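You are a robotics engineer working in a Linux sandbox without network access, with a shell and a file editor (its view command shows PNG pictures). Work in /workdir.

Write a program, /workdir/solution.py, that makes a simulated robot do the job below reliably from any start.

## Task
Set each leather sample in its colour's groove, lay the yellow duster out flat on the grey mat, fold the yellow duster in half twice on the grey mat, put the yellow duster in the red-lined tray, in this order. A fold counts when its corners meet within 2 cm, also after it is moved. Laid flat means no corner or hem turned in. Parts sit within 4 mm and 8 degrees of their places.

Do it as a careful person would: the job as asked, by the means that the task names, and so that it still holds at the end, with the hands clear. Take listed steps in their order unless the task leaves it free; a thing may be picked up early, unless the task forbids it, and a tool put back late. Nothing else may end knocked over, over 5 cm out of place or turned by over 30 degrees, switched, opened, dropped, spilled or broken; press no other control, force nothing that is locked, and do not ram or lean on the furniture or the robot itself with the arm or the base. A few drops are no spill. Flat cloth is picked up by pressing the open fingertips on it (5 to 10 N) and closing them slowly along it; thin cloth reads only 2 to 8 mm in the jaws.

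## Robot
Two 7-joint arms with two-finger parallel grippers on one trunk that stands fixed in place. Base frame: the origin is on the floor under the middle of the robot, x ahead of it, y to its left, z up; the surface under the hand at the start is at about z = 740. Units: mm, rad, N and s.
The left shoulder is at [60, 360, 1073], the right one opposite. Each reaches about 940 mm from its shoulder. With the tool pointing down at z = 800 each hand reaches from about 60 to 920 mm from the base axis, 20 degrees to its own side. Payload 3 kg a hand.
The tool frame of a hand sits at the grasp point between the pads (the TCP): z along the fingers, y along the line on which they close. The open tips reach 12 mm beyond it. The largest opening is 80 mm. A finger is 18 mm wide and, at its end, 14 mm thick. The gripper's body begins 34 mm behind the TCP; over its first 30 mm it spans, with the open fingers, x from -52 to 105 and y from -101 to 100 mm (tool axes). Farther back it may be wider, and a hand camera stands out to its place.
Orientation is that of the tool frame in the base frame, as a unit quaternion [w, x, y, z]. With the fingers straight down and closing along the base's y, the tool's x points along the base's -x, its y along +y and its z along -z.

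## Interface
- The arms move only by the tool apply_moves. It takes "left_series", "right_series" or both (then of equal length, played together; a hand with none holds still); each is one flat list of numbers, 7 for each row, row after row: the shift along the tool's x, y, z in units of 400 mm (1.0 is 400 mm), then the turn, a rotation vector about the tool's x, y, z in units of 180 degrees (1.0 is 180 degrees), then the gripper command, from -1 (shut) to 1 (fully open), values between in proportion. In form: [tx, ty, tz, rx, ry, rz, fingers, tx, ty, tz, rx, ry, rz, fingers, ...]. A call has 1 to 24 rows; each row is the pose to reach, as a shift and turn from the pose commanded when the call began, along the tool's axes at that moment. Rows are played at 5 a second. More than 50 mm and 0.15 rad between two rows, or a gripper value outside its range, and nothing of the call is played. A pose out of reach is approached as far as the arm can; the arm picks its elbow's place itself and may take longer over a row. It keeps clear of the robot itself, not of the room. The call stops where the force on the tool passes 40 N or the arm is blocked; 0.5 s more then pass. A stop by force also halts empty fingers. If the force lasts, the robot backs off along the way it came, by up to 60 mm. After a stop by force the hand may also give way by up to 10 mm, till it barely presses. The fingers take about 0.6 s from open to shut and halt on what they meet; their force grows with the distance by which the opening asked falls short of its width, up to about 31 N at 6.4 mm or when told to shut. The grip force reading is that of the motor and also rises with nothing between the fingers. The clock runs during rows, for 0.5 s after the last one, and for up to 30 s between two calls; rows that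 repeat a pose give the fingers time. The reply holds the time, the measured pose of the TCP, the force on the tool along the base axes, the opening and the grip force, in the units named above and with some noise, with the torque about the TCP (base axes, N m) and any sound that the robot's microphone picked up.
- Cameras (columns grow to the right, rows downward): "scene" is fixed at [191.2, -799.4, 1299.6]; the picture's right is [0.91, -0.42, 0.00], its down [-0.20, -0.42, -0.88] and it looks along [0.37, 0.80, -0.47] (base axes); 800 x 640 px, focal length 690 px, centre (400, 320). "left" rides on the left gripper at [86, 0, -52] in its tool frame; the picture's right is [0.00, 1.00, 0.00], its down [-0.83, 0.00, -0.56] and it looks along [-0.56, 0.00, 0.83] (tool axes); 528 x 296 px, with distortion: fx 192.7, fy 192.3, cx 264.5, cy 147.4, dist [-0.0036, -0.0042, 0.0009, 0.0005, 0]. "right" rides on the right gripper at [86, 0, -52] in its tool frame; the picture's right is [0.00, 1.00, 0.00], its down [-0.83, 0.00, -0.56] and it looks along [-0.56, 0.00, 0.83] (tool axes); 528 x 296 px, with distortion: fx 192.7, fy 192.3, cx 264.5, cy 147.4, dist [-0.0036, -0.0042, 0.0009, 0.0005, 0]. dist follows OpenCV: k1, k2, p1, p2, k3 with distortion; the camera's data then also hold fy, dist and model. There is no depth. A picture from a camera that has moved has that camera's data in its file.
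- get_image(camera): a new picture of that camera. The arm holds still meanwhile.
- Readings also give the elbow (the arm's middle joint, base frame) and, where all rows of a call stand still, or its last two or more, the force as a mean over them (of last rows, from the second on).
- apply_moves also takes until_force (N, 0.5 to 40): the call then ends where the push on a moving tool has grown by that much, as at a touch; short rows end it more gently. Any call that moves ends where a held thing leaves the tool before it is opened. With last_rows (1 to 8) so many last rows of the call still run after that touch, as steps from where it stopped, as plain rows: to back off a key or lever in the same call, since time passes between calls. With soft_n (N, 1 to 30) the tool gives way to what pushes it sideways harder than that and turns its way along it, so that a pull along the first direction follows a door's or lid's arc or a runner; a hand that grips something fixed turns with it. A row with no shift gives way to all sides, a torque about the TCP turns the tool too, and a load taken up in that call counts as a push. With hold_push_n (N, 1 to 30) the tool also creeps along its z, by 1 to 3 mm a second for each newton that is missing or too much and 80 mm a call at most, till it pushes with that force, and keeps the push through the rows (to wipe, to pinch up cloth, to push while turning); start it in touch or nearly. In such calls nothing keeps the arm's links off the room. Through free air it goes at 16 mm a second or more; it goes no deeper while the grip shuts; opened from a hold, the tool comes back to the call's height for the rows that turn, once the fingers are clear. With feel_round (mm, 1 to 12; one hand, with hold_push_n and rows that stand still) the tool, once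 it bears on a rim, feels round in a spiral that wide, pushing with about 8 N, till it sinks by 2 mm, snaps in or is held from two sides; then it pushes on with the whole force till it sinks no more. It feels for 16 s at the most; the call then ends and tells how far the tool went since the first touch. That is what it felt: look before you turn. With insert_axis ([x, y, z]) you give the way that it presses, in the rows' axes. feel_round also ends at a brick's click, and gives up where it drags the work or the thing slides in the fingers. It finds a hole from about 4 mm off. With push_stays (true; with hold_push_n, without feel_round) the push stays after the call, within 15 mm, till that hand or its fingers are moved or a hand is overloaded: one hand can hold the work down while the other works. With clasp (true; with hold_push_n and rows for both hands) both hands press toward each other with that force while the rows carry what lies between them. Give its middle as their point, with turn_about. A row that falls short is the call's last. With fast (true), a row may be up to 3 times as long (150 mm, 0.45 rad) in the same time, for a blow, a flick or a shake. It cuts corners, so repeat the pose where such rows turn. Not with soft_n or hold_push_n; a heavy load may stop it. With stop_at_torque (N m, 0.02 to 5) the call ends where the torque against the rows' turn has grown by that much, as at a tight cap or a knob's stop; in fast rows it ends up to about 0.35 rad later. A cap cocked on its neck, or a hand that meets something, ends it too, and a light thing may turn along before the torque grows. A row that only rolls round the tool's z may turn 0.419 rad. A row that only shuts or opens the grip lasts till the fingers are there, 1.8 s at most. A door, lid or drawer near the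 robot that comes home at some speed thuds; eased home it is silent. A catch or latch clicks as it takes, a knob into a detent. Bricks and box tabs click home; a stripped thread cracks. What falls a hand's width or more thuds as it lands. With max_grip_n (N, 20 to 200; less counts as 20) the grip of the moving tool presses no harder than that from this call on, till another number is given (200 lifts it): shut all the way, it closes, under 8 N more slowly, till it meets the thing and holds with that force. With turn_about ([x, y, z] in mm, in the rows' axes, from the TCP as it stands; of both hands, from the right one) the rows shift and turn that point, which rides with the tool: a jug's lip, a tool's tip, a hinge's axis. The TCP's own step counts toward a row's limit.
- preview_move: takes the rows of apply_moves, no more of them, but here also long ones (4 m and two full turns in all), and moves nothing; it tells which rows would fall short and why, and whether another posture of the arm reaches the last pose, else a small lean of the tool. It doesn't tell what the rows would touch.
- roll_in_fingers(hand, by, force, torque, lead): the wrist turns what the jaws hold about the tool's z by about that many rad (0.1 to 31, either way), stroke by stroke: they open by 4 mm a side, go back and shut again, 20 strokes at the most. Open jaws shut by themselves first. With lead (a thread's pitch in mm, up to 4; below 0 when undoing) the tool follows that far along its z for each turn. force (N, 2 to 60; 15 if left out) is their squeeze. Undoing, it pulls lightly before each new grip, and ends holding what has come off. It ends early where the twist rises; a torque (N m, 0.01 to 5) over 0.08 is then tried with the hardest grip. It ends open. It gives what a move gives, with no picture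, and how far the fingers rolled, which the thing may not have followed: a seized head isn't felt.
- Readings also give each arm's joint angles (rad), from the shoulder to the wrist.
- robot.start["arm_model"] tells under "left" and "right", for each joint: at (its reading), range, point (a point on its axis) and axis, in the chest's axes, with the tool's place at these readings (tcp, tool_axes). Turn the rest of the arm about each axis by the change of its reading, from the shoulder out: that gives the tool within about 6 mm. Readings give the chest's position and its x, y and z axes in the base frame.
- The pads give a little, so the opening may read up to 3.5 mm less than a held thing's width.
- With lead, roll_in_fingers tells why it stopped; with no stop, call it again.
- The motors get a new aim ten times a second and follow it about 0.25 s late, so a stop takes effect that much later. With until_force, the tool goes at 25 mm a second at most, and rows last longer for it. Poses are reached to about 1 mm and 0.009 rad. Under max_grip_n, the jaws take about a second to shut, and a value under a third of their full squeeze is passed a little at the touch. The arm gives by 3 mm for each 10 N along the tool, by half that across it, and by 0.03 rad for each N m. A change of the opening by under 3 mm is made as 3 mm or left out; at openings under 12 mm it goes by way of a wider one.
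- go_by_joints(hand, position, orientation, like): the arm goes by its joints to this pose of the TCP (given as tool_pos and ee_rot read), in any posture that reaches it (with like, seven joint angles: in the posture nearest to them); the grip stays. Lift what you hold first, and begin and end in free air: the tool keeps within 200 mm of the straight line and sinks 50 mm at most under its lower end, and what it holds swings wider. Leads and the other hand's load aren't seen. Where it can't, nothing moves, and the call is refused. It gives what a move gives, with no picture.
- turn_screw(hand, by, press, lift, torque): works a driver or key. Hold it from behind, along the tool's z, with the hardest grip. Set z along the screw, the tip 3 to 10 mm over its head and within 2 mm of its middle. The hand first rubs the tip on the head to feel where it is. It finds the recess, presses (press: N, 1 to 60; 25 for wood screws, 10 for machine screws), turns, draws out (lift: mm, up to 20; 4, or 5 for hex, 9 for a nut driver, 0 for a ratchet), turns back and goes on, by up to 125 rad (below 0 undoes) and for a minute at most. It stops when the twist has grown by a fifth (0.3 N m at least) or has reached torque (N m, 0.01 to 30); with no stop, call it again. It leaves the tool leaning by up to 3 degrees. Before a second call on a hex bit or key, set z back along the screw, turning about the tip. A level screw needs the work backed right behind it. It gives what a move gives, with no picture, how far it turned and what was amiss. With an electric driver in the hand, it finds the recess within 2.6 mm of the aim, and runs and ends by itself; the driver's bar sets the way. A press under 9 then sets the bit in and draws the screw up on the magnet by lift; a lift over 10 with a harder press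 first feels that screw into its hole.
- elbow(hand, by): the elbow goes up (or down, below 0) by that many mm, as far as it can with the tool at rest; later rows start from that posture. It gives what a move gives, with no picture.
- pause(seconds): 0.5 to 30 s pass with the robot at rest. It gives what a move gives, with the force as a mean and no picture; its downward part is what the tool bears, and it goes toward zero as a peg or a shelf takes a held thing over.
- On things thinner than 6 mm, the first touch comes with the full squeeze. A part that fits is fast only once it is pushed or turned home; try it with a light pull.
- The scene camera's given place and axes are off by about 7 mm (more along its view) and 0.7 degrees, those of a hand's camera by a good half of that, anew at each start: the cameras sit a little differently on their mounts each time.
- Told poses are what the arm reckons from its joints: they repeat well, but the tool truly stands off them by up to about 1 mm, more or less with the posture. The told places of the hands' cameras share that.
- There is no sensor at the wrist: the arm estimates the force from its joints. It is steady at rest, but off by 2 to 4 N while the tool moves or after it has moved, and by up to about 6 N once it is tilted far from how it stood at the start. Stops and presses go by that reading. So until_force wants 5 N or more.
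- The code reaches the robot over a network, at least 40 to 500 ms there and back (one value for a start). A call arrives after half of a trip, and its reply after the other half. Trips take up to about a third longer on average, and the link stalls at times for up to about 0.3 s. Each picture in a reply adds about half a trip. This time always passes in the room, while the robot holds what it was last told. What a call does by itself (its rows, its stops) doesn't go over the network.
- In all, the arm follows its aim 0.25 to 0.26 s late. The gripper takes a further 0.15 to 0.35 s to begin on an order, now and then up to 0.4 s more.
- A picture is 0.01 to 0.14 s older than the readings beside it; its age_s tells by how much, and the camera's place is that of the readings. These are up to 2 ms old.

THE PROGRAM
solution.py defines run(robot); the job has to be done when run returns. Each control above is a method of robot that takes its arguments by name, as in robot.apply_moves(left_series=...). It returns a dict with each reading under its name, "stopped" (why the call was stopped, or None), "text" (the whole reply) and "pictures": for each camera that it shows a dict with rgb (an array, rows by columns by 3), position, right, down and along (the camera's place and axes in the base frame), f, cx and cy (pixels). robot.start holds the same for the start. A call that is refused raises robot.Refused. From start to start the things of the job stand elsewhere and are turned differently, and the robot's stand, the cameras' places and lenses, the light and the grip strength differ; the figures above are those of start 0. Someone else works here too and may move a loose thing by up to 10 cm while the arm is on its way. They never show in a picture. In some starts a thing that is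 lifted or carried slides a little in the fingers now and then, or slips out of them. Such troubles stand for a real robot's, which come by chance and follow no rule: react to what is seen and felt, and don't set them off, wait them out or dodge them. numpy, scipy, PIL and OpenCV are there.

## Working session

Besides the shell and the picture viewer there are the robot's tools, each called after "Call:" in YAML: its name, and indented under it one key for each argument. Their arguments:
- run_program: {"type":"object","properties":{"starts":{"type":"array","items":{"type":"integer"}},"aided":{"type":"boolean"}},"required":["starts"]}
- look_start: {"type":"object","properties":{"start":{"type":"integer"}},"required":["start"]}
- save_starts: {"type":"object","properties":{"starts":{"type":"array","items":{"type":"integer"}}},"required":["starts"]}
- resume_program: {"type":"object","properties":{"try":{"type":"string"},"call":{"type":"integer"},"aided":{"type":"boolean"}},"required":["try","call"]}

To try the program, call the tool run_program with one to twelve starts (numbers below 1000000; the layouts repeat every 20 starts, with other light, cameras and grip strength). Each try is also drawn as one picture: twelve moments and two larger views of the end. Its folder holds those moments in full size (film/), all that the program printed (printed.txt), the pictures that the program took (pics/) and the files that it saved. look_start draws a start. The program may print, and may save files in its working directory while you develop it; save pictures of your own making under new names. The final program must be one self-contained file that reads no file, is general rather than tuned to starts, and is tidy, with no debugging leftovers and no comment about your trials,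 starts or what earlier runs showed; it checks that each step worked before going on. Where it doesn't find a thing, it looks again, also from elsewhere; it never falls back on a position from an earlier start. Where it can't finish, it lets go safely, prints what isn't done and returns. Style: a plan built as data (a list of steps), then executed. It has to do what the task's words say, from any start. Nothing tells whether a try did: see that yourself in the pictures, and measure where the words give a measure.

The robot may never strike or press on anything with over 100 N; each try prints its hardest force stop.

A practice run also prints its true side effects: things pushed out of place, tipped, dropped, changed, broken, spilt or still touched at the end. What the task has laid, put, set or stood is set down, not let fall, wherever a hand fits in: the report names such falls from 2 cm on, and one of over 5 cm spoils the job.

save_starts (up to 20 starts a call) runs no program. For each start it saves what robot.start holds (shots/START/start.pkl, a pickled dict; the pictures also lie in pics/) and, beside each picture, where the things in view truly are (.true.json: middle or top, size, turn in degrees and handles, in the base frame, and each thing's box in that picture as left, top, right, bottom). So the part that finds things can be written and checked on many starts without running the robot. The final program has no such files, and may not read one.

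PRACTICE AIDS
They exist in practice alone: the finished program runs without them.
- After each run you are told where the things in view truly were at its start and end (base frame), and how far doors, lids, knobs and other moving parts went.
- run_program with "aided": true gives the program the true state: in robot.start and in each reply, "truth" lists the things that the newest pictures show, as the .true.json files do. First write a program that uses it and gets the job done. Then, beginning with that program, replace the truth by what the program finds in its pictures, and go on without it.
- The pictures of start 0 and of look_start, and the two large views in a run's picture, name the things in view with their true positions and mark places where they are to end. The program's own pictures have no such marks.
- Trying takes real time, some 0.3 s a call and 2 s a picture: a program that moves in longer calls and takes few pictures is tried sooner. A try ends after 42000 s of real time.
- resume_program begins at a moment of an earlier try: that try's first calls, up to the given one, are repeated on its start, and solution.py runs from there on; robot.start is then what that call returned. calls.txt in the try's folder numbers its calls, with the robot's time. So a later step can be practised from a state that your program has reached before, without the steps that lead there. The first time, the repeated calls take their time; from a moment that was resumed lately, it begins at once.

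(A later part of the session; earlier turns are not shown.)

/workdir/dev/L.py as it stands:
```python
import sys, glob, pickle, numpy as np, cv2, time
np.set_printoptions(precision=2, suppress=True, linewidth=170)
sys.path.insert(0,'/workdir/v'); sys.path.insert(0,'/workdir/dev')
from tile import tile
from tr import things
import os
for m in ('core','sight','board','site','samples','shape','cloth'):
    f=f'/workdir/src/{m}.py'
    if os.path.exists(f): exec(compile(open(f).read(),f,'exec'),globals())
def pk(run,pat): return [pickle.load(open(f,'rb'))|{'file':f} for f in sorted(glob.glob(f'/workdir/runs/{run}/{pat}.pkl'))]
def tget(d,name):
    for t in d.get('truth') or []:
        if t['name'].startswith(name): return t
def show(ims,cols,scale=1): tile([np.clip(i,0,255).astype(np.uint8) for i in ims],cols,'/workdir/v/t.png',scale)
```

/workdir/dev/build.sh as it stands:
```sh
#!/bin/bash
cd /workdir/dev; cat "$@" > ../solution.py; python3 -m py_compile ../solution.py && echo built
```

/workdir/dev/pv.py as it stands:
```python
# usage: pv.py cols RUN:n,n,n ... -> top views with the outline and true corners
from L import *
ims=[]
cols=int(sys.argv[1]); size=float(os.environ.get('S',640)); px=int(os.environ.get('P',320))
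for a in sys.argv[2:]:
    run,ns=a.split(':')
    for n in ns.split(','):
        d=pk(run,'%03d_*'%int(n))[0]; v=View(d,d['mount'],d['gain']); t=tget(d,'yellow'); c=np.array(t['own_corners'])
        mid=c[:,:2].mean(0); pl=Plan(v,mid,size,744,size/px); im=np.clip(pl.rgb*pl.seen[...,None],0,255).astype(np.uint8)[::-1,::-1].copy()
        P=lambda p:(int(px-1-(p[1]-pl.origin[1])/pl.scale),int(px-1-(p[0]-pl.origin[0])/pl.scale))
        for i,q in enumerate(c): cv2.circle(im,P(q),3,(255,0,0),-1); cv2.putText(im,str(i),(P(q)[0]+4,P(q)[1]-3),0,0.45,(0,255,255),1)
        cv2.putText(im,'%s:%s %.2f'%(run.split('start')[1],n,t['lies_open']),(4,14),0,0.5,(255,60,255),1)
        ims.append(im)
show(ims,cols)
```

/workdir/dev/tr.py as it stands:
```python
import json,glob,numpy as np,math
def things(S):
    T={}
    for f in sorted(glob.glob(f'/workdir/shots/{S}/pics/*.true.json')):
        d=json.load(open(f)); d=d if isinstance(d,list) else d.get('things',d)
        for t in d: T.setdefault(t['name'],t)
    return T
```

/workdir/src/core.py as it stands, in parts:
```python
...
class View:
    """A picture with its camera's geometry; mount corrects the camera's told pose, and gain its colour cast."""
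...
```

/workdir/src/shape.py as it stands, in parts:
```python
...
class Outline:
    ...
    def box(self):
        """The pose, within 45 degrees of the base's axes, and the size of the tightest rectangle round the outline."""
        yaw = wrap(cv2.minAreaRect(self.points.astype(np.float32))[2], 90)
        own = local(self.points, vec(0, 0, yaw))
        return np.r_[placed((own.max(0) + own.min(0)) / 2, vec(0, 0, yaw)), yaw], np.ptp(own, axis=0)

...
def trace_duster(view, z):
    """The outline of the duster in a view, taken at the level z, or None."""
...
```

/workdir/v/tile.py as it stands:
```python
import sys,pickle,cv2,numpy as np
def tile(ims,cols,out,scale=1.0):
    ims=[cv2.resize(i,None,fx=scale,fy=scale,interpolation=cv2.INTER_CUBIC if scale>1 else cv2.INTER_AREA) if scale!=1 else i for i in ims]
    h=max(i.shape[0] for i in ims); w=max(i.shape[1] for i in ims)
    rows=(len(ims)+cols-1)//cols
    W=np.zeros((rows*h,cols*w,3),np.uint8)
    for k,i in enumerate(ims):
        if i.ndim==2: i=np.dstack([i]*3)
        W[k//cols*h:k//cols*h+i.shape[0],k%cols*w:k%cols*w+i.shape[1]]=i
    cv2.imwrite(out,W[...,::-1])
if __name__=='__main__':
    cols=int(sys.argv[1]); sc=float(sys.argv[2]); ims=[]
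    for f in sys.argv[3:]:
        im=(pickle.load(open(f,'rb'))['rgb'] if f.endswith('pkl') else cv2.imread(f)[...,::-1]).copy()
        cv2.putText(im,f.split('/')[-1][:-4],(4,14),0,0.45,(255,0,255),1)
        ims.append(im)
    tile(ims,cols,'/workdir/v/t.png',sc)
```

```bash
cd /workdir/dev; P=300 S=420 python3 pv.py 5 046_start0:19,24,25,27,31 046_start13:19,21,22,24,27 046_start6:25,27,28,30,35 046_start8:25,27,28,30,34
```

```text
(no output)
```

View /workdir/v/t.png

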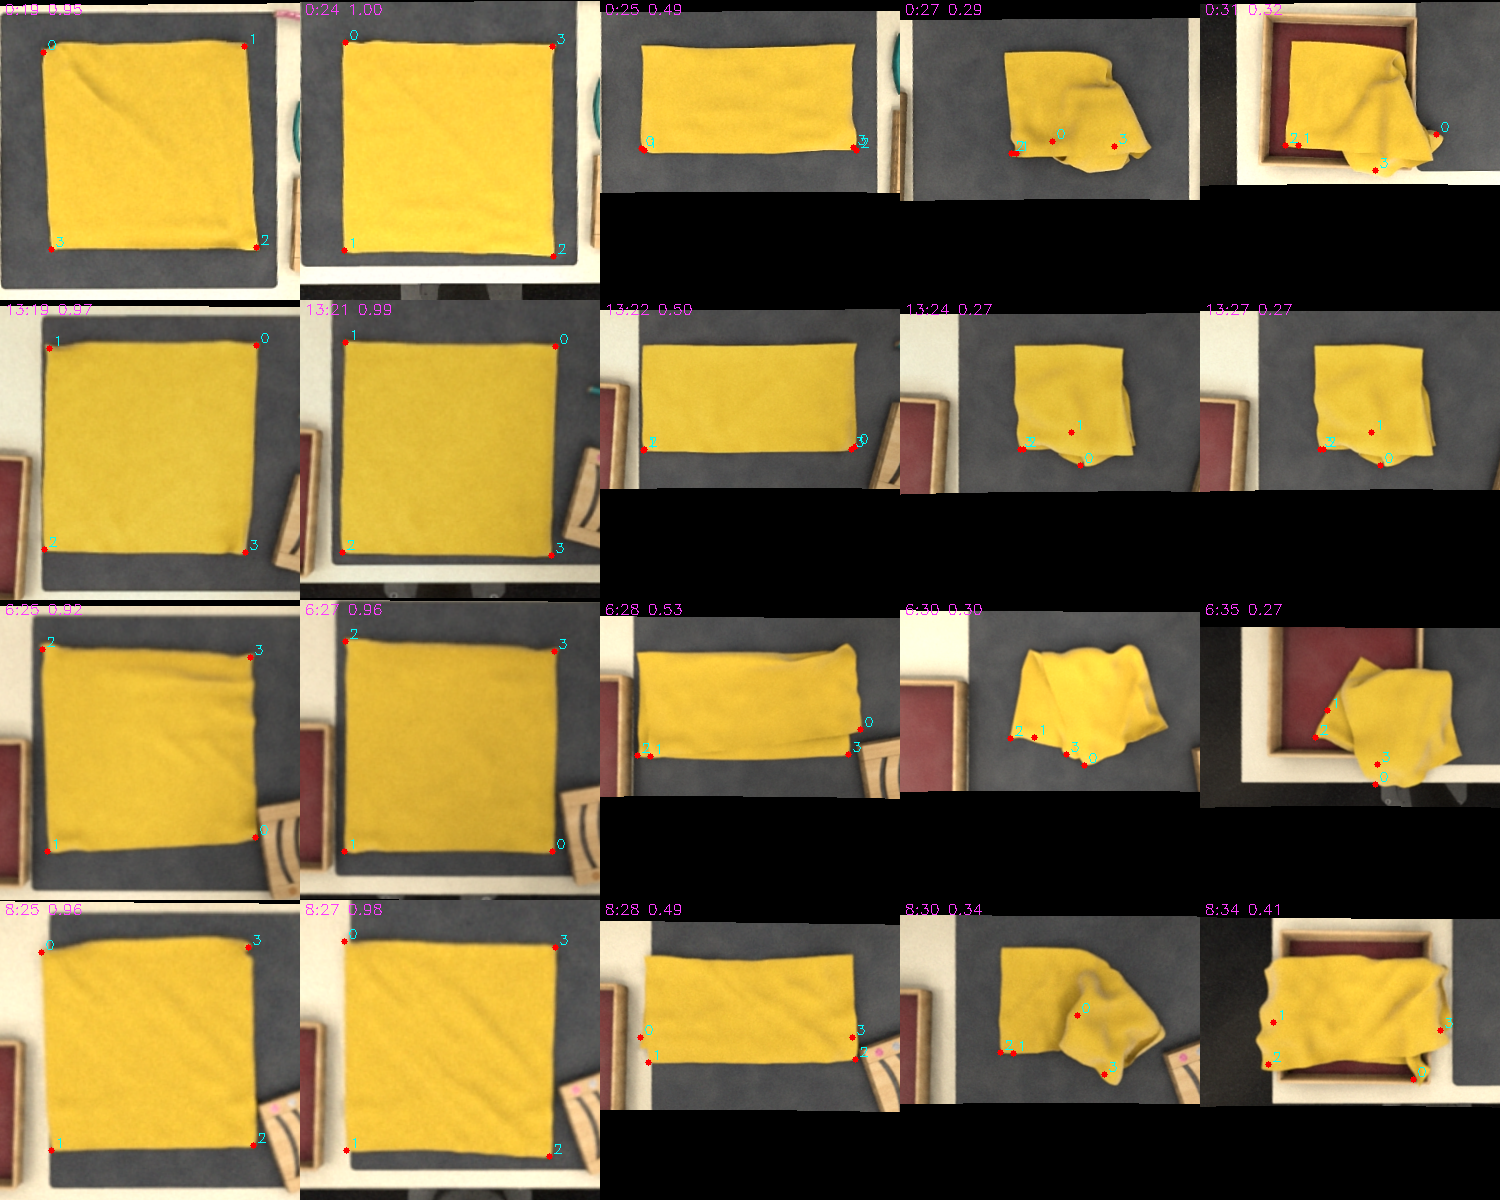

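```bash
cd /workdir/dev; python3 - <<'E'
from L import *
for r,n in (('046_start0',25),('046_start13',22),('046_start8',28),('046_start6',28)):
    d=pk(r,'%03d_*'%n)[0]; c=np.array(tget(d,'yellow')['own_corners']); o=trace_duster(View(d,d['mount'],d['gain']),744)
    print(r,c.tolist(),o.box(), d['reading']['time_s'])
E
grep -n " 30[01]\.[0-9]" ../runs/046_start13/calls.txt; grep -n " 39[45]\.[0-9]" ../runs/046_start0/calls.txt;  grep -n " 26[56]\.[0-9]" ../runs/046_start13/calls.txt
cat > cal.py <<'E'
# usage: cal.py RUN -> src/state.py with the calibration of that run
from L import *
ds=pk(sys.argv[1],'*'); o={}
for d in ds: o[d['side']]=(d['mount'].tolist(),d['gain'].tolist())
open('/workdir/src/state.py','w').write('CAL = %r\n'%o)
E
python3 cal.py 046_start13; cat ../src/state.py
```

```text
046_start0 [[425.0, 197.0, 743.0], [422.0, 193.0, 743.0], [422.0, -103.0, 744.0], [426.0, -99.0, 743.0]] (array([493.9 ,  48.79,   0.34]), array([151.08, 301.28])) 395.4
046_start13 [[376.0, -151.0, 743.0], [370.0, 146.0, 743.0], [371.0, 145.0, 744.0], [371.0, -145.0, 743.0]] (array([443.68,  -0.73,   0.35]), array([150.85, 299.28])) 301.2
046_start8 [[556.0, 219.0, 741.0], [521.0, 208.0, 743.0], [525.0, -82.0, 743.0], [556.0, -78.0, 743.0]] (array([595.23,  67.37,   0.33]), array([150.92, 302.7 ])) 438.9
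046_start6 [[411.0, -216.0, 743.0], [374.0, 78.0, 747.0], [375.0, 96.0, 744.0], [377.0, -199.0, 743.0]] (array([447.67, -59.32,   2.13]), array([156.5 , 312.42])) 516.5
130:130 301.2 s apply_moves
131:131 301.2 s get_image
157:157 395.4 s apply_moves
158:158 395.6 s get_image
117:117 266.2 s apply_moves
118:118 266.2 s get_image
CAL = {'left': ([4.182285872925672, -0.39104464719901294, 3.1369094451987873, 0.18782064146639796, -0.13992244664853762, 0.20516115607345795], [0.9807156438499868, 1.0133804188579218, 1.006501808394314]), 'right': ([-1.2213123998837176, 3.63067072057165, 0.8190174618000599, 0.1999093716214692, 0.04265822752278729, 0.13459907190611403], [1.0185409175111693, 1.0146765885615967, 0.9683657083657085])}
```

```bash
cd /workdir; ls; ls src dev; wc -l src/*.py; cat src/build.sh; cat src/core.py
```

```text
__pycache__
dev
pics
runs
shots
solution.py
src
start0
v
dev:
L.py
M031.pkl
build.sh
cal.py
cam.py
col.pkl
e1.py
e10.py
e11.py
e12.py
e13.py
e14.py
e15.py
e16.py
e17.py
e18.py
e19.py
e2.py
e20.py
e21.py
e3.py
e4.py
e5.py
e6.py
e7.py
e8.py
e9.py
lib0.py
pv.py
rs.py
sc.py
t1.py
t10.py
t11.py
t12.py
t13.py
t14.py
t15.py
t16.py
t17.py
t18.py
t19.py
t2.py
t20.py
t21.py
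t22.py
t23.py
t24.py
t25.py
t26.py
t27.py
t28.py
t29.py
t3.py
t30.py
t31.py
t32.py
t4.py
t5.py
t6.py
t7.py
t8.py
t9.py
tr.py

src:
board.py
build.sh
cloth.py
cloth_v1.bak
core.py
debug.py
samples.py
shape.py
sight.py
site.py
state.py
x1.py
x2.py
x3.py
x4.py
x5.py
x6.py
x7.py
  251 src/board.py
  404 src/cloth.py
  271 src/core.py
   84 src/debug.py
  345 src/samples.py
  151 src/shape.py
  178 src/sight.py
   93 src/site.py
    1 src/state.py
   29 src/x1.py
   13 src/x2.py
   12 src/x3.py
   17 src/x4.py
   18 src/x5.py
   28 src/x6.py
   18 src/x7.py
 1913 total
#!/bin/bash
cd /workdir/src; cat "$@" > ../solution.py; python3 -m py_compile ../solution.py && echo built
"""Sets the leather samples in their grooves, then spreads, folds and puts away the duster.

Lengths are in mm and angles in degrees, in the robot's base frame, unless a comment says otherwise.
"""
import math
from collections import namedtuple

import cv2
import numpy as np
from scipy import ndimage, optimize
from scipy.spatial.transform import Rotation

SIDES = ("left", "right")
TIP = 12.3                                  # the fingertips reach this far beyond the TCP
CAMERA_AT = np.array([86.5, 0.0, -52.0])    # a hand camera's place in the tool frame
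FINGERS_DOWN = np.diag([-1.0, 1.0, -1.0])
SHOULDERS = {"left": (60.0, 360.0, 1073.0), "right": (60.0, -360.0, 1073.0)}
LOWEST_YAW = {"left": -225.0, "right": -135.0}


class Hitch(Exception):
    """A move or a check has failed; the step may be attempted again."""


# ---------------------------------------------------------------- geometry

def vec(*parts):
    return np.array(parts, float)


def unit(v):
    return np.asarray(v, float) / np.linalg.norm(v)


def length(v):
    return float(np.linalg.norm(v))


def at(point, z):
    return vec(point[0], point[1], z)


def heading(angle):
    return vec(math.cos(math.radians(angle)), math.sin(math.radians(angle)))


def bearing(v):
    return math.degrees(math.atan2(v[1], v[0]))


def leftward(v):
    return vec(-v[1], v[0])


def wrap(angle, period=360.0):
    return (angle + period / 2) % period - period / 2


def placed(points, pose):
    """Points of a thing's own frame in the outer frame, given its pose (x, y, yaw)."""
    points = np.array(points, float)
    ahead = heading(pose[2])
    points[..., :2] = points[..., :1] * ahead + points[..., 1:2] * leftward(ahead) + pose[:2]
    return points


def local(points, pose):
    """Points of the outer frame in the frame of a thing with the pose (x, y, yaw)."""
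    ahead = heading(pose[2])
    return (np.asarray(points, float)[..., :2] - pose[:2]) @ np.array([ahead, leftward(ahead)]).T


def attitude(turn):
    """The tool's axes for (yaw, pitch, roll); at zero the fingers point down and the camera is on the robot's side."""
    return Rotation.from_euler("ZYX", turn, degrees=True).as_matrix() @ FINGERS_DOWN


def turn_of(axes, yaw):
    """The (yaw, pitch, roll) of the tool's axes, with the yaw nearest to the given one."""
    turn = Rotation.from_matrix(axes @ FINGERS_DOWN).as_euler("ZYX", degrees=True)
    turn[0] = yaw + wrap(turn[0] - yaw)
    return turn


def leaning(turn, direction, angle):
    """The turn of a hand that leans by the angle, with its wrist toward the level direction."""
    lean = Rotation.from_rotvec(angle * at(leftward(direction), 0), degrees=True).as_matrix()
    return turn_of(lean @ attitude(turn), turn[0])


def yaw_facing(side, direction):
    """The yaw, within the arm's range, at which the hand's camera looks along the direction."""
    return (bearing(direction) - LOWEST_YAW[side]) % 360 + LOWEST_YAW[side]


To = namedtuple("To", "pos turn grip", defaults=(None, None, None))


def vantage(target, distance, yaw, pitch=23.0, grip=None):
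    """The hand's pose that has the target in the middle of the free part of its camera's picture."""
    axes = attitude((yaw, pitch, 0.0))
    sight = axes @ vec(-math.sin(math.radians(23)), 0.0, math.cos(math.radians(23)))
    return To(target - distance * sight - axes @ CAMERA_AT, (yaw, pitch, 0.0), grip)


def within_reach(side, pose):
    wrist = pose.pos - 210 * attitude(pose.turn)[:, 2]
    return length(wrist - SHOULDERS[side]) < 790


# ---------------------------------------------------------------- cameras

class View:
    """A picture with its camera's geometry; mount corrects the camera's told pose, and gain its colour cast."""

    FINGER_ROW = 200

    def __init__(self, picture, mount, gain):
        self.picture, self.gain = picture, gain
        self.rgb = np.asarray(picture["rgb"])
        u, _, vt = np.linalg.svd(np.array([picture["right"], picture["down"], picture["along"]], float))
        told = u @ vt
        self.axes = Rotation.from_rotvec(mount[3:], degrees=True).as_matrix() @ told
        self.eye = np.array(picture["position"], float) + mount[:3] @ told
        self.focal = vec(picture["f"], picture.get("fy", picture["f"]))
        self.middle = vec(picture["cx"], picture["cy"])
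        self.dist = np.array(picture.get("dist", np.zeros(5)), float)

    def project(self, points):
        seen = (np.asarray(points, float) - self.eye) @ self.axes.T
        depth = np.maximum(seen[..., 2], 1e-3)
        x, y = seen[..., 0] / depth, seen[..., 1] / depth
        k1, k2, p1, p2, k3 = self.dist
        r2 = np.minimum(x * x + y * y, 3.0)
        gain = 1 + r2 * (k1 + r2 * (k2 + r2 * k3))
        bent = np.stack([x * gain + 2 * p1 * x * y + p2 * (r2 + 2 * x * x),
                         y * gain + 2 * p2 * x * y + p1 * (r2 + 2 * y * y)], -1)
        return bent * self.focal + self.middle

    def on_level(self, pixels, z):
        """Where the rays through the pixels meet the level z."""
        matrix = np.array([[self.focal[0], 0, self.middle[0]], [0, self.focal[1], self.middle[1]], [0, 0, 1]])
        flat = cv2.undistortPoints(np.asarray(pixels, float).reshape(-1, 1, 2), matrix, self.dist).reshape(-1, 2)
        rays = np.c_[flat, np.ones(len(flat))] @ self.axes
        return self.eye + rays * (z - self.eye[2]) / rays[:, 2:]

    def shows(self, pixels):
        """Which pixels lie in the picture and clear of the hand's own fingers."""
        rows, columns = self.rgb.shape[:2]
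        u, v = pixels[..., 0], pixels[..., 1]
        return (u > 2) & (u < columns - 3) & (v > 2) & (v < self.FINGER_ROW)

    def colours(self, pixels):
        """The picture's colours at an array (rows, columns, 2) of pixels."""
        grid = pixels.astype(np.float32)
        return cv2.remap(self.rgb * np.float32(self.gain), grid[..., 0], grid[..., 1], cv2.INTER_LINEAR,
                         borderMode=cv2.BORDER_REPLICATE)

    def white(self):
        """The lightness of the table, on the scale of tones()."""
        return float(np.log(np.percentile(self.rgb[:self.FINGER_ROW:2, ::2].mean(-1), 90) + 8))


# ---------------------------------------------------------------- arms

class Arms:
    """Plays waypoints on one or both arms and keeps their latest readings."""

    def __init__(self, robot):
        self.robot = robot
        self.reading = robot.start
        self.grip = {side: self.width(side) if self.width(side) > 12 else 0.0 for side in SIDES}
        self.mount = {side: np.zeros(6) for side in SIDES}
        self.gain = {side: np.ones(3) for side in SIDES}
        self.yaw = {side: 0.0 for side in SIDES}
        for side in SIDES:
            self.yaw[side] = yaw_facing(side, heading(self.turn(side)[0]))

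    def pos(self, side):
        return np.array(self.reading[side + "_tool_pos"], float)

    def axes(self, side):
        w, x, y, z = self.reading[side + "_ee_rot"]
        return Rotation.from_quat([x, y, z, w]).as_matrix()

    def turn(self, side):
        return turn_of(self.axes(side), self.yaw[side])

    def width(self, side):
        return self.reading[side + "_gripper_width"]

    def look(self, side):
        return View(self.robot.get_image(camera=side)["pictures"][side], self.mount[side], self.gain[side])

    def wait(self, seconds=0.5):
        self.reading = self.robot.pause(seconds=seconds)

    def untwist(self, side, limit=0.7):
        """Brings the elbow back over the arm if it has wandered; the hand must be well clear of things."""
        joints = self.reading[side + "_joint angles"]
        if abs(joints[2]) > limit:
            offset = (self.pos(side) - SHOULDERS[side])[:2]
            swing = math.radians(bearing(offset))
            upright = [swing, (length(offset) - 450) / 350, 0, joints[3], 0, 1.0, swing - math.radians(self.yaw[side])]
            try:
                self.reading = self.robot.go_by_joints(hand=side, position=self.reading[side + "_tool_pos"],
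                                                       orientation=self.reading[side + "_ee_rot"], like=upright)
            except self.robot.Refused:
                self.reading = self.robot.elbow(hand=side, by=200)
            print('untwist', joints, self.reading[side + "_joint angles"], self.reading['stopped'])  #DBG

    def _states(self, ways, step):
        """Cuts the waypoints into rows of (x, y, z, yaw, pitch, roll, grip), equally many for each hand."""
        now = {side: np.r_[self.pos(side), self.turn(side), self.grip[side]] for side in ways}
        states = {side: [] for side in ways}
        for i in range(max(map(len, ways.values()))):
            aims, count = {}, 0
            for side, way in ways.items():
                aims[side] = aim = now[side].copy()
                for part, value in zip((slice(0, 3), slice(3, 6), slice(6, 7)), way[min(i, len(way) - 1)]):
                    if value is not None:
                        aim[part] = value
                change = aim - now[side]
                count = max(count, length(change[:3]) / step, length(change[3:6]) / 7.5, change.any())
            for side in ways:
                states[side] += list(np.linspace(now[side], aims[side], math.ceil(count) + 1)[1:])
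            now = aims
        return states

    def _series(self, side, states):
        origin, axes = self.pos(side), self.axes(side)
        series = []
        for state in states:
            series += list((state[:3] - origin) @ axes / 400)
            series += list(Rotation.from_matrix(axes.T @ attitude(state[3:6])).as_rotvec() / math.pi)
            series.append(np.clip(state[6] / 40 - 1, -1, 1))
        return [float(number) for number in series]

    def move(self, ways, step=40.0, **options):
        """Plays {side: [To, ...]}. Tells whether a touch that was asked for ended it; any other stop is a Hitch."""
        states = self._states(ways, step)
        count = max(map(len, states.values()))
        for rows in np.array_split(range(count), math.ceil(count / 22)) if count else ():
            part = {side: [states[side][row] for row in rows] for side in ways}
            series = {side + "_series": self._series(side, part[side]) for side in ways}
            try:
                self.reading = self.robot.apply_moves(**series, **options)
            except self.robot.Refused as refusal:
                raise Hitch(f"a move was refused: {refusal}") from refusal
            stopped = self.reading["stopped"]
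            for side in ways:
                self.yaw[side] = part[side][-1][3]
                self.grip[side] = self.width(side) if stopped and self.width(side) > 12 else part[side][-1][6]
            if stopped and "as much as was asked" in stopped:
                return True
            if stopped:
                raise Hitch(stopped)
        return False

    def go(self, side, *way, **options):
        return self.move({side: way}, **options)

    def touch(self, side, spot, turn, lowest, highest):
        """Lowers the TCP over the spot till the hand feels a touch below highest, or reaches lowest."""
        if length(self.pos(side)[:2] - spot[:2]) > 10:
            raise Hitch("the hand does not reach the spot")
        for _ in range(4):
            self.go(side, To(at(spot, lowest), turn), step=2.0, until_force=5)
            if self.pos(side)[2] < highest:
                break
        return self.pos(side)
```

```bash
cd /workdir; cat src/cloth.py
```

```text
# ---------------------------------------------------------------- the duster: grips and strokes

HANDS = (("left", 1), ("right", -1))


class ClothHands:
    """The ways in which the hands look at, take, lay down and smooth the duster."""

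    SEARCH_SPOTS = ((150, 280), (0, 0), (-60, 280), (100, -200), (220, 420))

    def __init__(self, site):
        self.site, self.arms = site, site.arms
        self.spot = None    # where the duster is thought to be

    def holds(self, side):
        return self.arms.grip[side] < 8 and self.arms.width(side) > 0.7

    def look_down(self, spot, distance, side="left"):
        """A view of the spot from as nearly straight above as the arm reaches."""
        site = self.site
        poses = [vantage(at(spot, site.table), distance, site.mat[2], pitch, 44) for pitch in range(23, -18, -5)]
        site.travel(side, next((pose for pose in poses if within_reach(side, pose)), poses[-1]), 90)
        return self.arms.look(side)

    def survey(self, distance=430):
        """The duster's whole outline, seen from above with the hands out of the way."""
        site, arms = self.site, self.arms
        arms.move({"right": site.aside("right"), "left": site.aside("left")[:1]})
        arms.untwist("right")
        for spot in [self.spot] * (self.spot is not None) + [site.point(*spot) for spot in self.SEARCH_SPOTS]:
            for _ in range(3):
                outline = trace_duster(self.look_down(spot, distance), site.table + 4)
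                if outline is None:
                    break
                centred = length(outline.middle - spot[:2]) < distance / 5
                spot = outline.middle
                if outline.whole and centred:
                    self.spot = spot
                    dbg_cloth(self, outline)  #DBG
                    return outline
                distance += 0 if outline.whole or not centred else 70
        raise Hitch("the yellow duster is not found")

    def glance(self, side, spot):
        """The outline as far as this hand sees it while the other one holds on to the duster."""
        outline = trace_duster(self.look_down(spot, 400, side), self.site.table + 4)
        if outline is None or not any(map(self.holds, SIDES)):
            raise Hitch("the duster is not where it was laid")
        dbg_cloth(self, outline)  #DBG
        return outline

    def fingers_fit(self, spot, turn, opening):
        """Whether fingertips set down round the spot stay off the tray and the board."""
        site = self.site
        across = np.linspace(-1, 1, 9) * (opening / 2 + 14)
        tips = placed([(x, y) for x in (-9, 9) for y in across], np.r_[spot[:2], turn[0]])
        return min(square_distance(local(tips, site.tray), TRAY_HALF_SIZE).min(),
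                   square_distance(local(tips, site.board), BOARD_HALF_SIZE).min()) > 4

    def can_pinch(self, side, spot, turn, opening=44):
        return within_reach(side, To(at(spot, self.site.table + 100), turn)) and self.fingers_fit(spot, turn, opening)

    def press(self, side, spot, turn, opening, hover=50):
        """Sets the fingertips on the cloth at the spot. Returns the TCP's place at the touch."""
        site, arms = self.site, self.arms
        if not self.fingers_fit(spot, turn, opening):
            raise Hitch("the tray or the board is in the fingers' way")
        spot = spot[:2] - TIP * attitude(turn)[:2, 2]
        level = site.contact[side] + 9 * math.sin(math.radians(abs(turn[1])))
        site.travel(side, To(at(spot, level + 12), turn, opening), hover + TIP)
        return arms.touch(side, spot, turn, level - 4, level + 8)

    def pinch(self, side, spot, turn, opening=44, drift=(0, 0), hover=50):
        """Presses the open fingertips on the cloth and shuts them slowly along it; drift steers where they meet."""
        start = self.press(side, spot, turn, opening, hover) - (0, 0, 1)
        print('z%.1f' % (start[2] + 1 - self.site.contact[side]), end=' ')  #DBG
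        widths = list(np.linspace(opening, 10, 1 + round((opening - 10) / 4))[1:]) + [10, 10, 0, 0, 0, 0]
        rises = [0] * (len(widths) - 4) + [3, 6, 8, 9]
        rub = 0.6 * attitude(turn)[:, 0]
        self.arms.go(side, *(To(start + at(drift, 0) * (opening - width) / 2 + rub * (-1) ** i + (0, 0, rise), turn, width)
                             for i, (width, rise) in enumerate(zip(widths, rises))))
        print('w%.1f' % self.arms.width(side), end=' ')  #DBG
        return self.holds(side)

    def catch(self, side, spot, turn, inward, opening=44, drift=0.0, hover=50):
        """Pinches the cloth at the spot or, failing that, farther inward."""
        for depth, share in ((0, drift), (16, 0), (30, 0)):
            there = spot + depth * inward
            if self.fingers_fit(there, turn, opening) and self.pinch(side, there, turn, opening, share * inward, hover):
                return
        raise Hitch("the fingers did not catch the cloth")

    @staticmethod
    def across(along, natural):
        """The turn at which the fingers shut across a direction; of the two ways round, the one nearer to natural."""
        return natural + wrap(bearing(along) - natural, 180), 0, 0

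    def corner_grasp(self, corner, edge, natural):
        """The spot and the turn for taking a corner by one of its edges, with one fingertip beside the cloth."""
        along, turn = corner.hems[edge], self.across(corner.hems[edge], natural)
        spots = [corner.tip + inset * along + 12 * corner.inward(edge) for inset in (16, 21, 26, 31)]
        return next((spot for spot in spots if self.fingers_fit(spot, turn, 44)), spots[0]), turn

    def take_corner(self, side, corner, edge, natural):
        self.catch(side, *self.corner_grasp(corner, edge, natural), corner.inward(edge), drift=0.75)

    def release(self, side):
        here = self.arms.pos(side)
        self.arms.go(side, To(grip=20), To(grip=50), To(here + (0, 0, 1), grip=60), To(here + (0, 0, 70)), step=20)

    def pair(self, frame, x, z, span, grip=None, pitch=0.0):
        """Both hands facing each other, span apart across the frame's x axis, at that height over the table."""
        return {side: To(at(placed(vec(x, sign * span / 2), frame), self.site.table + z),
                         (frame[2] - sign * 90, pitch, 0), grip) for side, sign in HANDS}

    def both(self, *pairs, step):
        self.arms.move({side: [pair[side] for pair in pairs] for side in SIDES}, step)

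    def between_hands(self):
        """The frame of pair() that the hands stand in, and their span."""
        left, right = (self.arms.pos(side)[:2] for side in SIDES)
        return np.r_[(left + right) / 2, wrap(bearing(left - right) - 90)], length(left - right)

    def raise_and_carry(self, frame, x, z, span, pitch=0.0, rise_first=1.0):
        """Lifts what both hands hold and takes it to x of the frame; a share rise_first of the lift comes first."""
        start, _ = self.between_hands()
        goal = np.r_[placed(vec(x, 0), frame), frame[2]]
        count = max(4, math.ceil(abs(goal[2] - start[2]) / 6))
        low = self.arms.pos("left")[2] - self.site.table
        heights = np.linspace(low + rise_first * (z - low), z, count + 1)
        self.both(*(self.pair(between, 0, height, span, pitch=pitch)
                    for between, height in zip(np.linspace(start, goal, count + 1), heights)), step=24)

    def wipe_off(self, frame, x, span, distance):
        """Opens the fingers while they stroke on by the distance, which smooths the part that they held."""
        way = np.sign(distance)
        self.both(*(self.pair(frame, x + shift, z, span, grip) for shift, z, grip in (
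            (2 * way, 23, 15), (4 * way, 23, 40), (0.65 * distance, 21, 60), (distance, 21, 60), (distance, 60, 60))),
            step=10)

    def let_go(self):
        """Lowers whatever the hands hold to just over the table, opens them and raises them."""
        site, arms = self.site, self.arms
        holding = [side for side in SIDES if self.holds(side)]
        if holding:
            shift = site.point(0, 0) - np.mean([arms.pos(side) for side in holding], axis=0)
            shift *= min(arms.pos(side)[2] for side in holding) > site.table + 100
            arms.move({side: [To(at(arms.pos(side) + shift, arms.pos(side)[2])),
                              To(at(arms.pos(side) + shift, site.table + 45))] for side in holding}, step=25)
        arms.move({side: [To(arms.pos(side) + (0, 0, 4), grip=30), To(grip=60), To(arms.pos(side) + (0, 0, 5))]
                   + site.aside(side)[:1] for side in SIDES}, step=25)


# ---------------------------------------------------------------- the duster: spreading, folding, putting away

class Folder(ClothHands):
    """Lays the duster out flat, folds it twice and puts it in the tray."""

    FAR_LIMIT = 165.0   # how far beyond the mat's middle a low hand may go
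    PITCH = -13.0       # keeps the wrists apart when the hands work close together

    def __init__(self, site):
        super().__init__(site)
        self.outline = None     # as last seen; None once the duster has been handled
        self.folds = 0

    def seen(self):
        if self.outline is None:
            self.outline = self.survey(260 if self.folds else 430)
        return self.outline

    def handle(self):
        """The present outline, which is forgotten since the duster is about to be moved."""
        outline, self.outline = self.seen(), None
        return outline

    def find_tray(self):
        site = self.site
        self.arms.move({"right": site.aside("right")})
        for spot in [site.tray] * (site.tray is not None) + [site.point(*spot) for spot in self.SEARCH_SPOTS[2::-1]]:
            for distance in (340, 260, 260):
                pose = spot_tray(self.look_down(spot, distance), site.table)
                if pose is None:
                    break
                if distance < 300 and length(pose[:2] - spot[:2]) < 25:
                    site.tray = pose
                    print('tray', (pose - np.r_[T('red-lined')['centre'][:2], T('red-lined')['yaw'] + 90]).round(1), self.lane() - site.mat)  #DBG
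                    return
                spot = pose
        raise Hitch("the red-lined tray is not found")

    def lane(self):
        """The frame along whose x axis the duster is laid: on the mat, and between the board and the tray."""
        site = self.site
        square = np.array([(1, 1), (1, -1), (-1, 1), (-1, -1)])
        right = local(placed(square * BOARD_HALF_SIZE, site.board), site.mat)[:, 1].max() + 168
        left = local(placed(square * TRAY_HALF_SIZE, site.tray), site.mat)[:, 1].min() - 168
        y = np.clip(-0.2 * site.mat[1], right, left) if right < left else (right + left) / 2
        return np.r_[site.point(0, np.clip(y, -45, 55))[:2], site.mat[2]]

    # ---- from a heap to an open sheet

    def trail(self, heap):
        """Lets the duster hang from one of its tips and lays it down in a line. Returns the way to its tail."""
        site, arms = self.site, self.arms
        for tip in sorted(heap.points, key=lambda point: -length(point - heap.middle)):
            inward = unit(heap.middle - tip)
            spot, turn = tip + 28 * inward, self.across(leftward(inward), -20)
            if self.can_pinch("left", spot, turn):
                break
        else:
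            raise Hitch("the duster is out of reach")
        print('tip', dbg_corner(tip), end=' ')  #DBG
        self.catch("left", spot, turn, inward, hover=90)
        here, start, end = arms.pos("left"), site.point(-70, -90, 390), site.point(140, 300, 30)
        while not within_reach("left", To(start, (0, 0, 0))):
            start[:2] += 5 * unit((SHOULDERS["left"] - start)[:2])
        arms.go("left", To(at(here + 0.2 * (start - here), site.table + 200)),
                To(at(here + 0.5 * (start - here), start[2]), (-30, 0, 0)), To(start), To(start + (0, 0, 1)),
                To(at((start + end) / 2, site.table + 230)), To(at(end + 0.08 * (start - end), end[2] + 15)), To(end), step=30)
        self.spot = site.point(60, 130)
        return unit((start - end)[:2])

    def open_up(self):
        """Finds two corners of one hem by letting the duster hang, since its lowest point is always a corner."""
        site, arms, lane = self.site, self.arms, self.lane()
        tailward = self.trail(self.handle())
        rope = self.glance("right", site.point(0, 20))
        first = rope.corner(rope.farthest(tailward), 45)
        print('A', round(first.angle), np.round(first.runs), round(first.blunt), round(length(first.tip - arms.pos("left")[:2])), dbg_corner(first.tip), end=' ')  #DBG
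        if length(first.tip - arms.pos("left")[:2]) < 190:
            raise Hitch("no corner has come free")
        self.take_corner("right", first, int(np.argmax(first.runs)), site.mat[2] + 70)
        self.hang_and_lay(lane, 385, 130, self.PITCH)
        self.release("left")

        sail = self.glance("left", placed(vec(0, 60), lane))
        held = arms.pos("right")[:2]
        second = sail.corner(sail.farthest(-heading(lane[2])), 50)
        print('D', round(second.angle), np.round(second.runs), round(second.blunt), round(length(second.tip - held)), dbg_corner(second.tip), end=' ')  #DBG
        if length(second.tip - held) < 200:
            raise Hitch("no second corner has come free")
        # Two corners may lie on each other here; with both fingertips on the cloth only the upper one is caught.
        edge = second.edge_toward(held)
        spot = second.tip + 24 * second.hems[edge] + 36 * second.inward(edge)
        yaw = self.across(second.hems[edge], site.mat[2] - 50)[0]
        self.catch("left", spot, (yaw, self.PITCH / 2, 0), second.inward(edge), 40)
        self.lay_out()

    def hang_and_lay(self, frame, widest, end, pitch=0.0):
        """Hangs the duster from both hands, pulls it taut and draws it down on to the mat, to x = end of the frame."""
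        start = end - 320
        self.raise_and_carry(frame, start, 295, self.between_hands()[1], rise_first=0.4)
        print('span %.0f' % self.between_hands()[1], end='>')  #DBG
        taut = self.arms.move({side: [pose] for side, pose in self.pair(frame, start, 295, widest).items()}, 4, until_force=6)
        span = self.between_hands()[1] - 4 * taut
        print('%.0f' % span, end=' ')  #DBG
        self.both(self.pair(frame, start, 294, span), self.pair(frame, end - 40, 38, span, pitch=pitch),
                  self.pair(frame, end, 23, span, pitch=pitch), step=22)
        self.spot = placed(vec(end - 130, 0), frame)
        return span

    def lay_out(self):
        """Lays down the duster, held by the corners of a hem."""
        lane, end = self.lane(), self.FAR_LIMIT - 40
        self.wipe_off(lane, end, self.hang_and_lay(lane, 264, end), 40)

    # ---- from an open sheet to a flat one

    def is_flat(self):
        outline = self.seen()
        corners = outline.box_corners().values()
        return (outline.cover > 0.95 and outline.box()[1].min() > DUSTER_SIDE - 8 and outline.dent() < 11
                and all(corner.flaw < 8 for corner in corners) and on_mat(outline.points, self.site.mat).max() < 15)

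    def smooth(self, hem, pull):
        """Strokes the corners of a hem down with the shut fingertips, and draws the sheet on by them along the lane."""
        site, arms, lane = self.site, self.arms, self.lane()
        turns = {side: hem.turn(sign) for side, sign in HANDS}
        spots = {}
        for side, sign in HANDS:
            choice = [hem.ends[side].tip - inset * sign * hem.along - 11 * hem.outward for inset in range(9, 40, 3)]
            spots[side] = next((spot for spot in choice if self.fingers_fit(spot, turns[side], 0)), choice[-1])
        arms.move({side: [To(at(spots[side] - 20 * sign * hem.along - 36 * hem.outward, site.contact[side] + rise), turns[side], 0)
                          for rise in (60, 12)] for side, sign in HANDS})
        arms.move({side: [To(at(spots[side] - 16 * sign * hem.along - 30 * hem.outward, site.contact[side] + 5)),
                          To(at(spots[side], site.contact[side] + 4.5))] for side, sign in HANDS}, step=6)
        starts = {side: arms.touch(side, spots[side], turns[side], site.contact[side] - 4, site.contact[side] + 8)
                  for side in SIDES}
        middle = local((hem.ends["left"].tip + hem.ends["right"].tip) / 2, lane)
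        shift = placed(vec(pull, np.clip(-middle[1], -abs(pull) / 3, abs(pull) / 3)), vec(0, 0, lane[2]))
        ends = {side: starts[side] + at(shift + 2 * sign * hem.along, -0.5) for side, sign in HANDS}
        arms.move({side: [To(starts[side] - (0, 0, 0.5)), To(ends[side]), To(ends[side] + (0, 0, 6)), To(ends[side] + (0, 0, 60))]
                   for side in SIDES}, step=10)

    def grasps(self, hem):
        """For each hand, the corner of the hem, the edge to take it by and the yaw to come near."""
        return {side: (hem.ends[side], hem.ends[side].edge_toward(hem.ends[side].tip - sign * hem.along), hem.turn(sign)[0])
                for side, sign in HANDS}

    def lay_again(self, hem):
        """Takes the sheet up by the corners of a hem and lays it down afresh."""
        site = self.site
        self.handle()
        self.arms.move({side: [To(site.clear_of_leaflet(at(hem.ends[side].tip, site.table + 90)), hem.turn(sign), 44)]
                        for side, sign in HANDS})
        for side, grasp in self.grasps(hem).items():
            self.take_corner(side, *grasp)
        self.lay_out()

    def spread(self):
        """Brings the duster one stage nearer to lying flat."""
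        self.folds = 0
        if self.site.tray is None:
            self.find_tray()
        outline = self.seen()
        hems = outline.hems()
        # The far hem is the one that was held last: if that did not make the sheet flat, another one is better.
        flaws = {place: hem.flaw + 5 * (place == "far") for place, hem in hems.items()
                 if all(self.can_pinch(side, *self.corner_grasp(*grasp)) for side, grasp in self.grasps(hem).items())}
        place = min(flaws, key=flaws.get, default=None)
        print('flaws', {k: round(v) for k, v in flaws.items()}, end=' ')  #DBG
        if outline.cover < 0.58 or place is None or flaws[place] > 70:
            self.open_up()
        else:
            self.lay_again(hems[place])
        outline = self.seen()
        near = outline.hems()["near"]
        if outline.cover > 0.88 and near.flaw < 30 and abs(local(outline.middle, self.lane())[1]) < 15:
            self.handle()
            self.smooth(near, -np.clip(185 + min(local(end.tip, self.site.mat)[0] for end in near.ends.values()), 2, 45))
            self.smooth(self.handle().hems()["far"], 4)

    # ---- folding

    def fold_first(self):
        """Lifts the sheet by the middles of its side hems and lays it down doubled, the lower layer a little longer."""
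        site, outline, lane = self.site, self.handle(), self.lane()
        corners = outline.box_corners()
        middles = {side: outline.nearest((corners[1, sign].tip + corners[-1, sign].tip) / 2) for side, sign in HANDS}
        along = unit(middles["left"] - middles["right"])
        turns = {side: (bearing(along) - 90 - sign * 90, 0, 0) for side, sign in HANDS}
        self.arms.move({side: [To(at(middles[side], site.table + 90), turns[side], 46)] for side in SIDES})
        for side, sign in HANDS:
            self.catch(side, middles[side] - 18 * sign * along + self.OVERLAP / 2 * leftward(along), turns[side], -sign * along, 46)
        span = self.between_hands()[1] - 1
        self.raise_and_carry(lane, -150, 165, span)
        self.both(self.pair(lane, -150, 164, span), self.pair(lane, -10, 38, span), self.pair(lane, 35, 23, span), step=15)
        self.wipe_off(lane, 35, span, 45)
        self.spot, self.folds = placed(vec(-25, 0), lane), 1

    OVERLAP = 7.0

    def fold_second(self):
        """Lifts the strip by the middles of its long edges, turns it and lays it down doubled."""
        site, outline, lane = self.site, self.handle(), self.lane()
        corners = outline.box_corners()
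        hem, crease = (outline.nearest((corners[way, 1].tip + corners[way, -1].tip) / 2) for way in (-1, 1))
        across = unit(crease - hem)
        turns = {"left": (bearing(across), self.PITCH, 0), "right": (bearing(across) + 180, self.PITCH, 0)}
        self.arms.move({"left": [To(at(hem - 40 * across, site.table + 110), turns["left"], 48)],
                        "right": [To(at(crease - 250 * leftward(across), site.table + 160), turns["right"], 48)]})
        self.catch("left", hem + 12 * across, turns["left"], across, 48)
        self.arms.look("left", 'hem'); dbg_cloth(self)  #DBG
        self.catch("right", crease - 12 * across, turns["right"], -across, 48, hover=40)
        span = self.between_hands()[1] + 2
        self.raise_and_carry(lane, -130, 165, span, self.PITCH)
        self.lay_folded(lane, span, (-130, 164), (10, 41), (55, 24))
        self.spot, self.folds = placed(vec(-10, 0), lane), 2

    def lay_folded(self, frame, span, *way):
        self.both(*(self.pair(frame, x, z, span, pitch=self.PITCH) for x, z in way), step=14)
        x, z = way[-1]
        self.both(*(self.pair(frame, x, z + rise, span, grip, self.PITCH)
                    for rise, grip in ((0, 15), (0, 38), (1, 38), (50, 38))), step=10)

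    def put_away(self):
        """Takes the folded duster by both ends of its last crease and lays it in the tray."""
        site, arms = self.site, self.arms
        self.find_tray()
        self.outline = None
        ends, along, outward = self.handle().hems()["far"]
        crease = np.r_[(ends["left"].tip + ends["right"].tip) / 2, bearing(outward)]
        span = length(ends["left"].tip - ends["right"].tip) - 18
        # The outer fingers, a little lower than the inner ones, push the crease into the jaws.
        grasps = {side: pose._replace(turn=leaning(pose.turn, outward, 2))
                  for side, pose in self.pair(crease, -5, 70, span, 38, self.PITCH).items()}
        arms.move({side: [pose._replace(pos=pose.pos + at(90 * sign * along, 60)), pose]
                   for (side, sign), pose in zip(HANDS, grasps.values())})
        starts = {side: self.press(side, pose.pos + TIP * attitude(pose.turn)[:, 2], pose.turn, 38) - (0, 0, 1)
                  for side, pose in grasps.items()}
        stroke = [(0.45 * (38 - width), 0, width) for width in np.linspace(38, 8, 9)[1:]]
        stroke += [(14.5, 0, 8), (13.5, 0, 8), (14.5, 0, 8)] + [(15.5, rise, 0) for rise in (2, 5, 7, 8)]
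        arms.move({side: [To(starts[side] + at(-shift * outward, rise), grip=width) for shift, rise, width in stroke]
                   for side in SIDES})
        print('regrasp', arms.width("left"), arms.width("right"), end=' ')  #DBG
        if not all(map(self.holds, SIDES)):
            raise Hitch("the fingers did not catch the folded duster")
        self.both(self.pair(crease, -78, 110, span, pitch=self.PITCH), step=20)
        self.raise_and_carry(site.tray, -110, 190, span, self.PITCH)
        self.lay_folded(site.tray, span, (-100, 160), (20, 45), (52, 28))
        self.spot = site.tray[:2]
```

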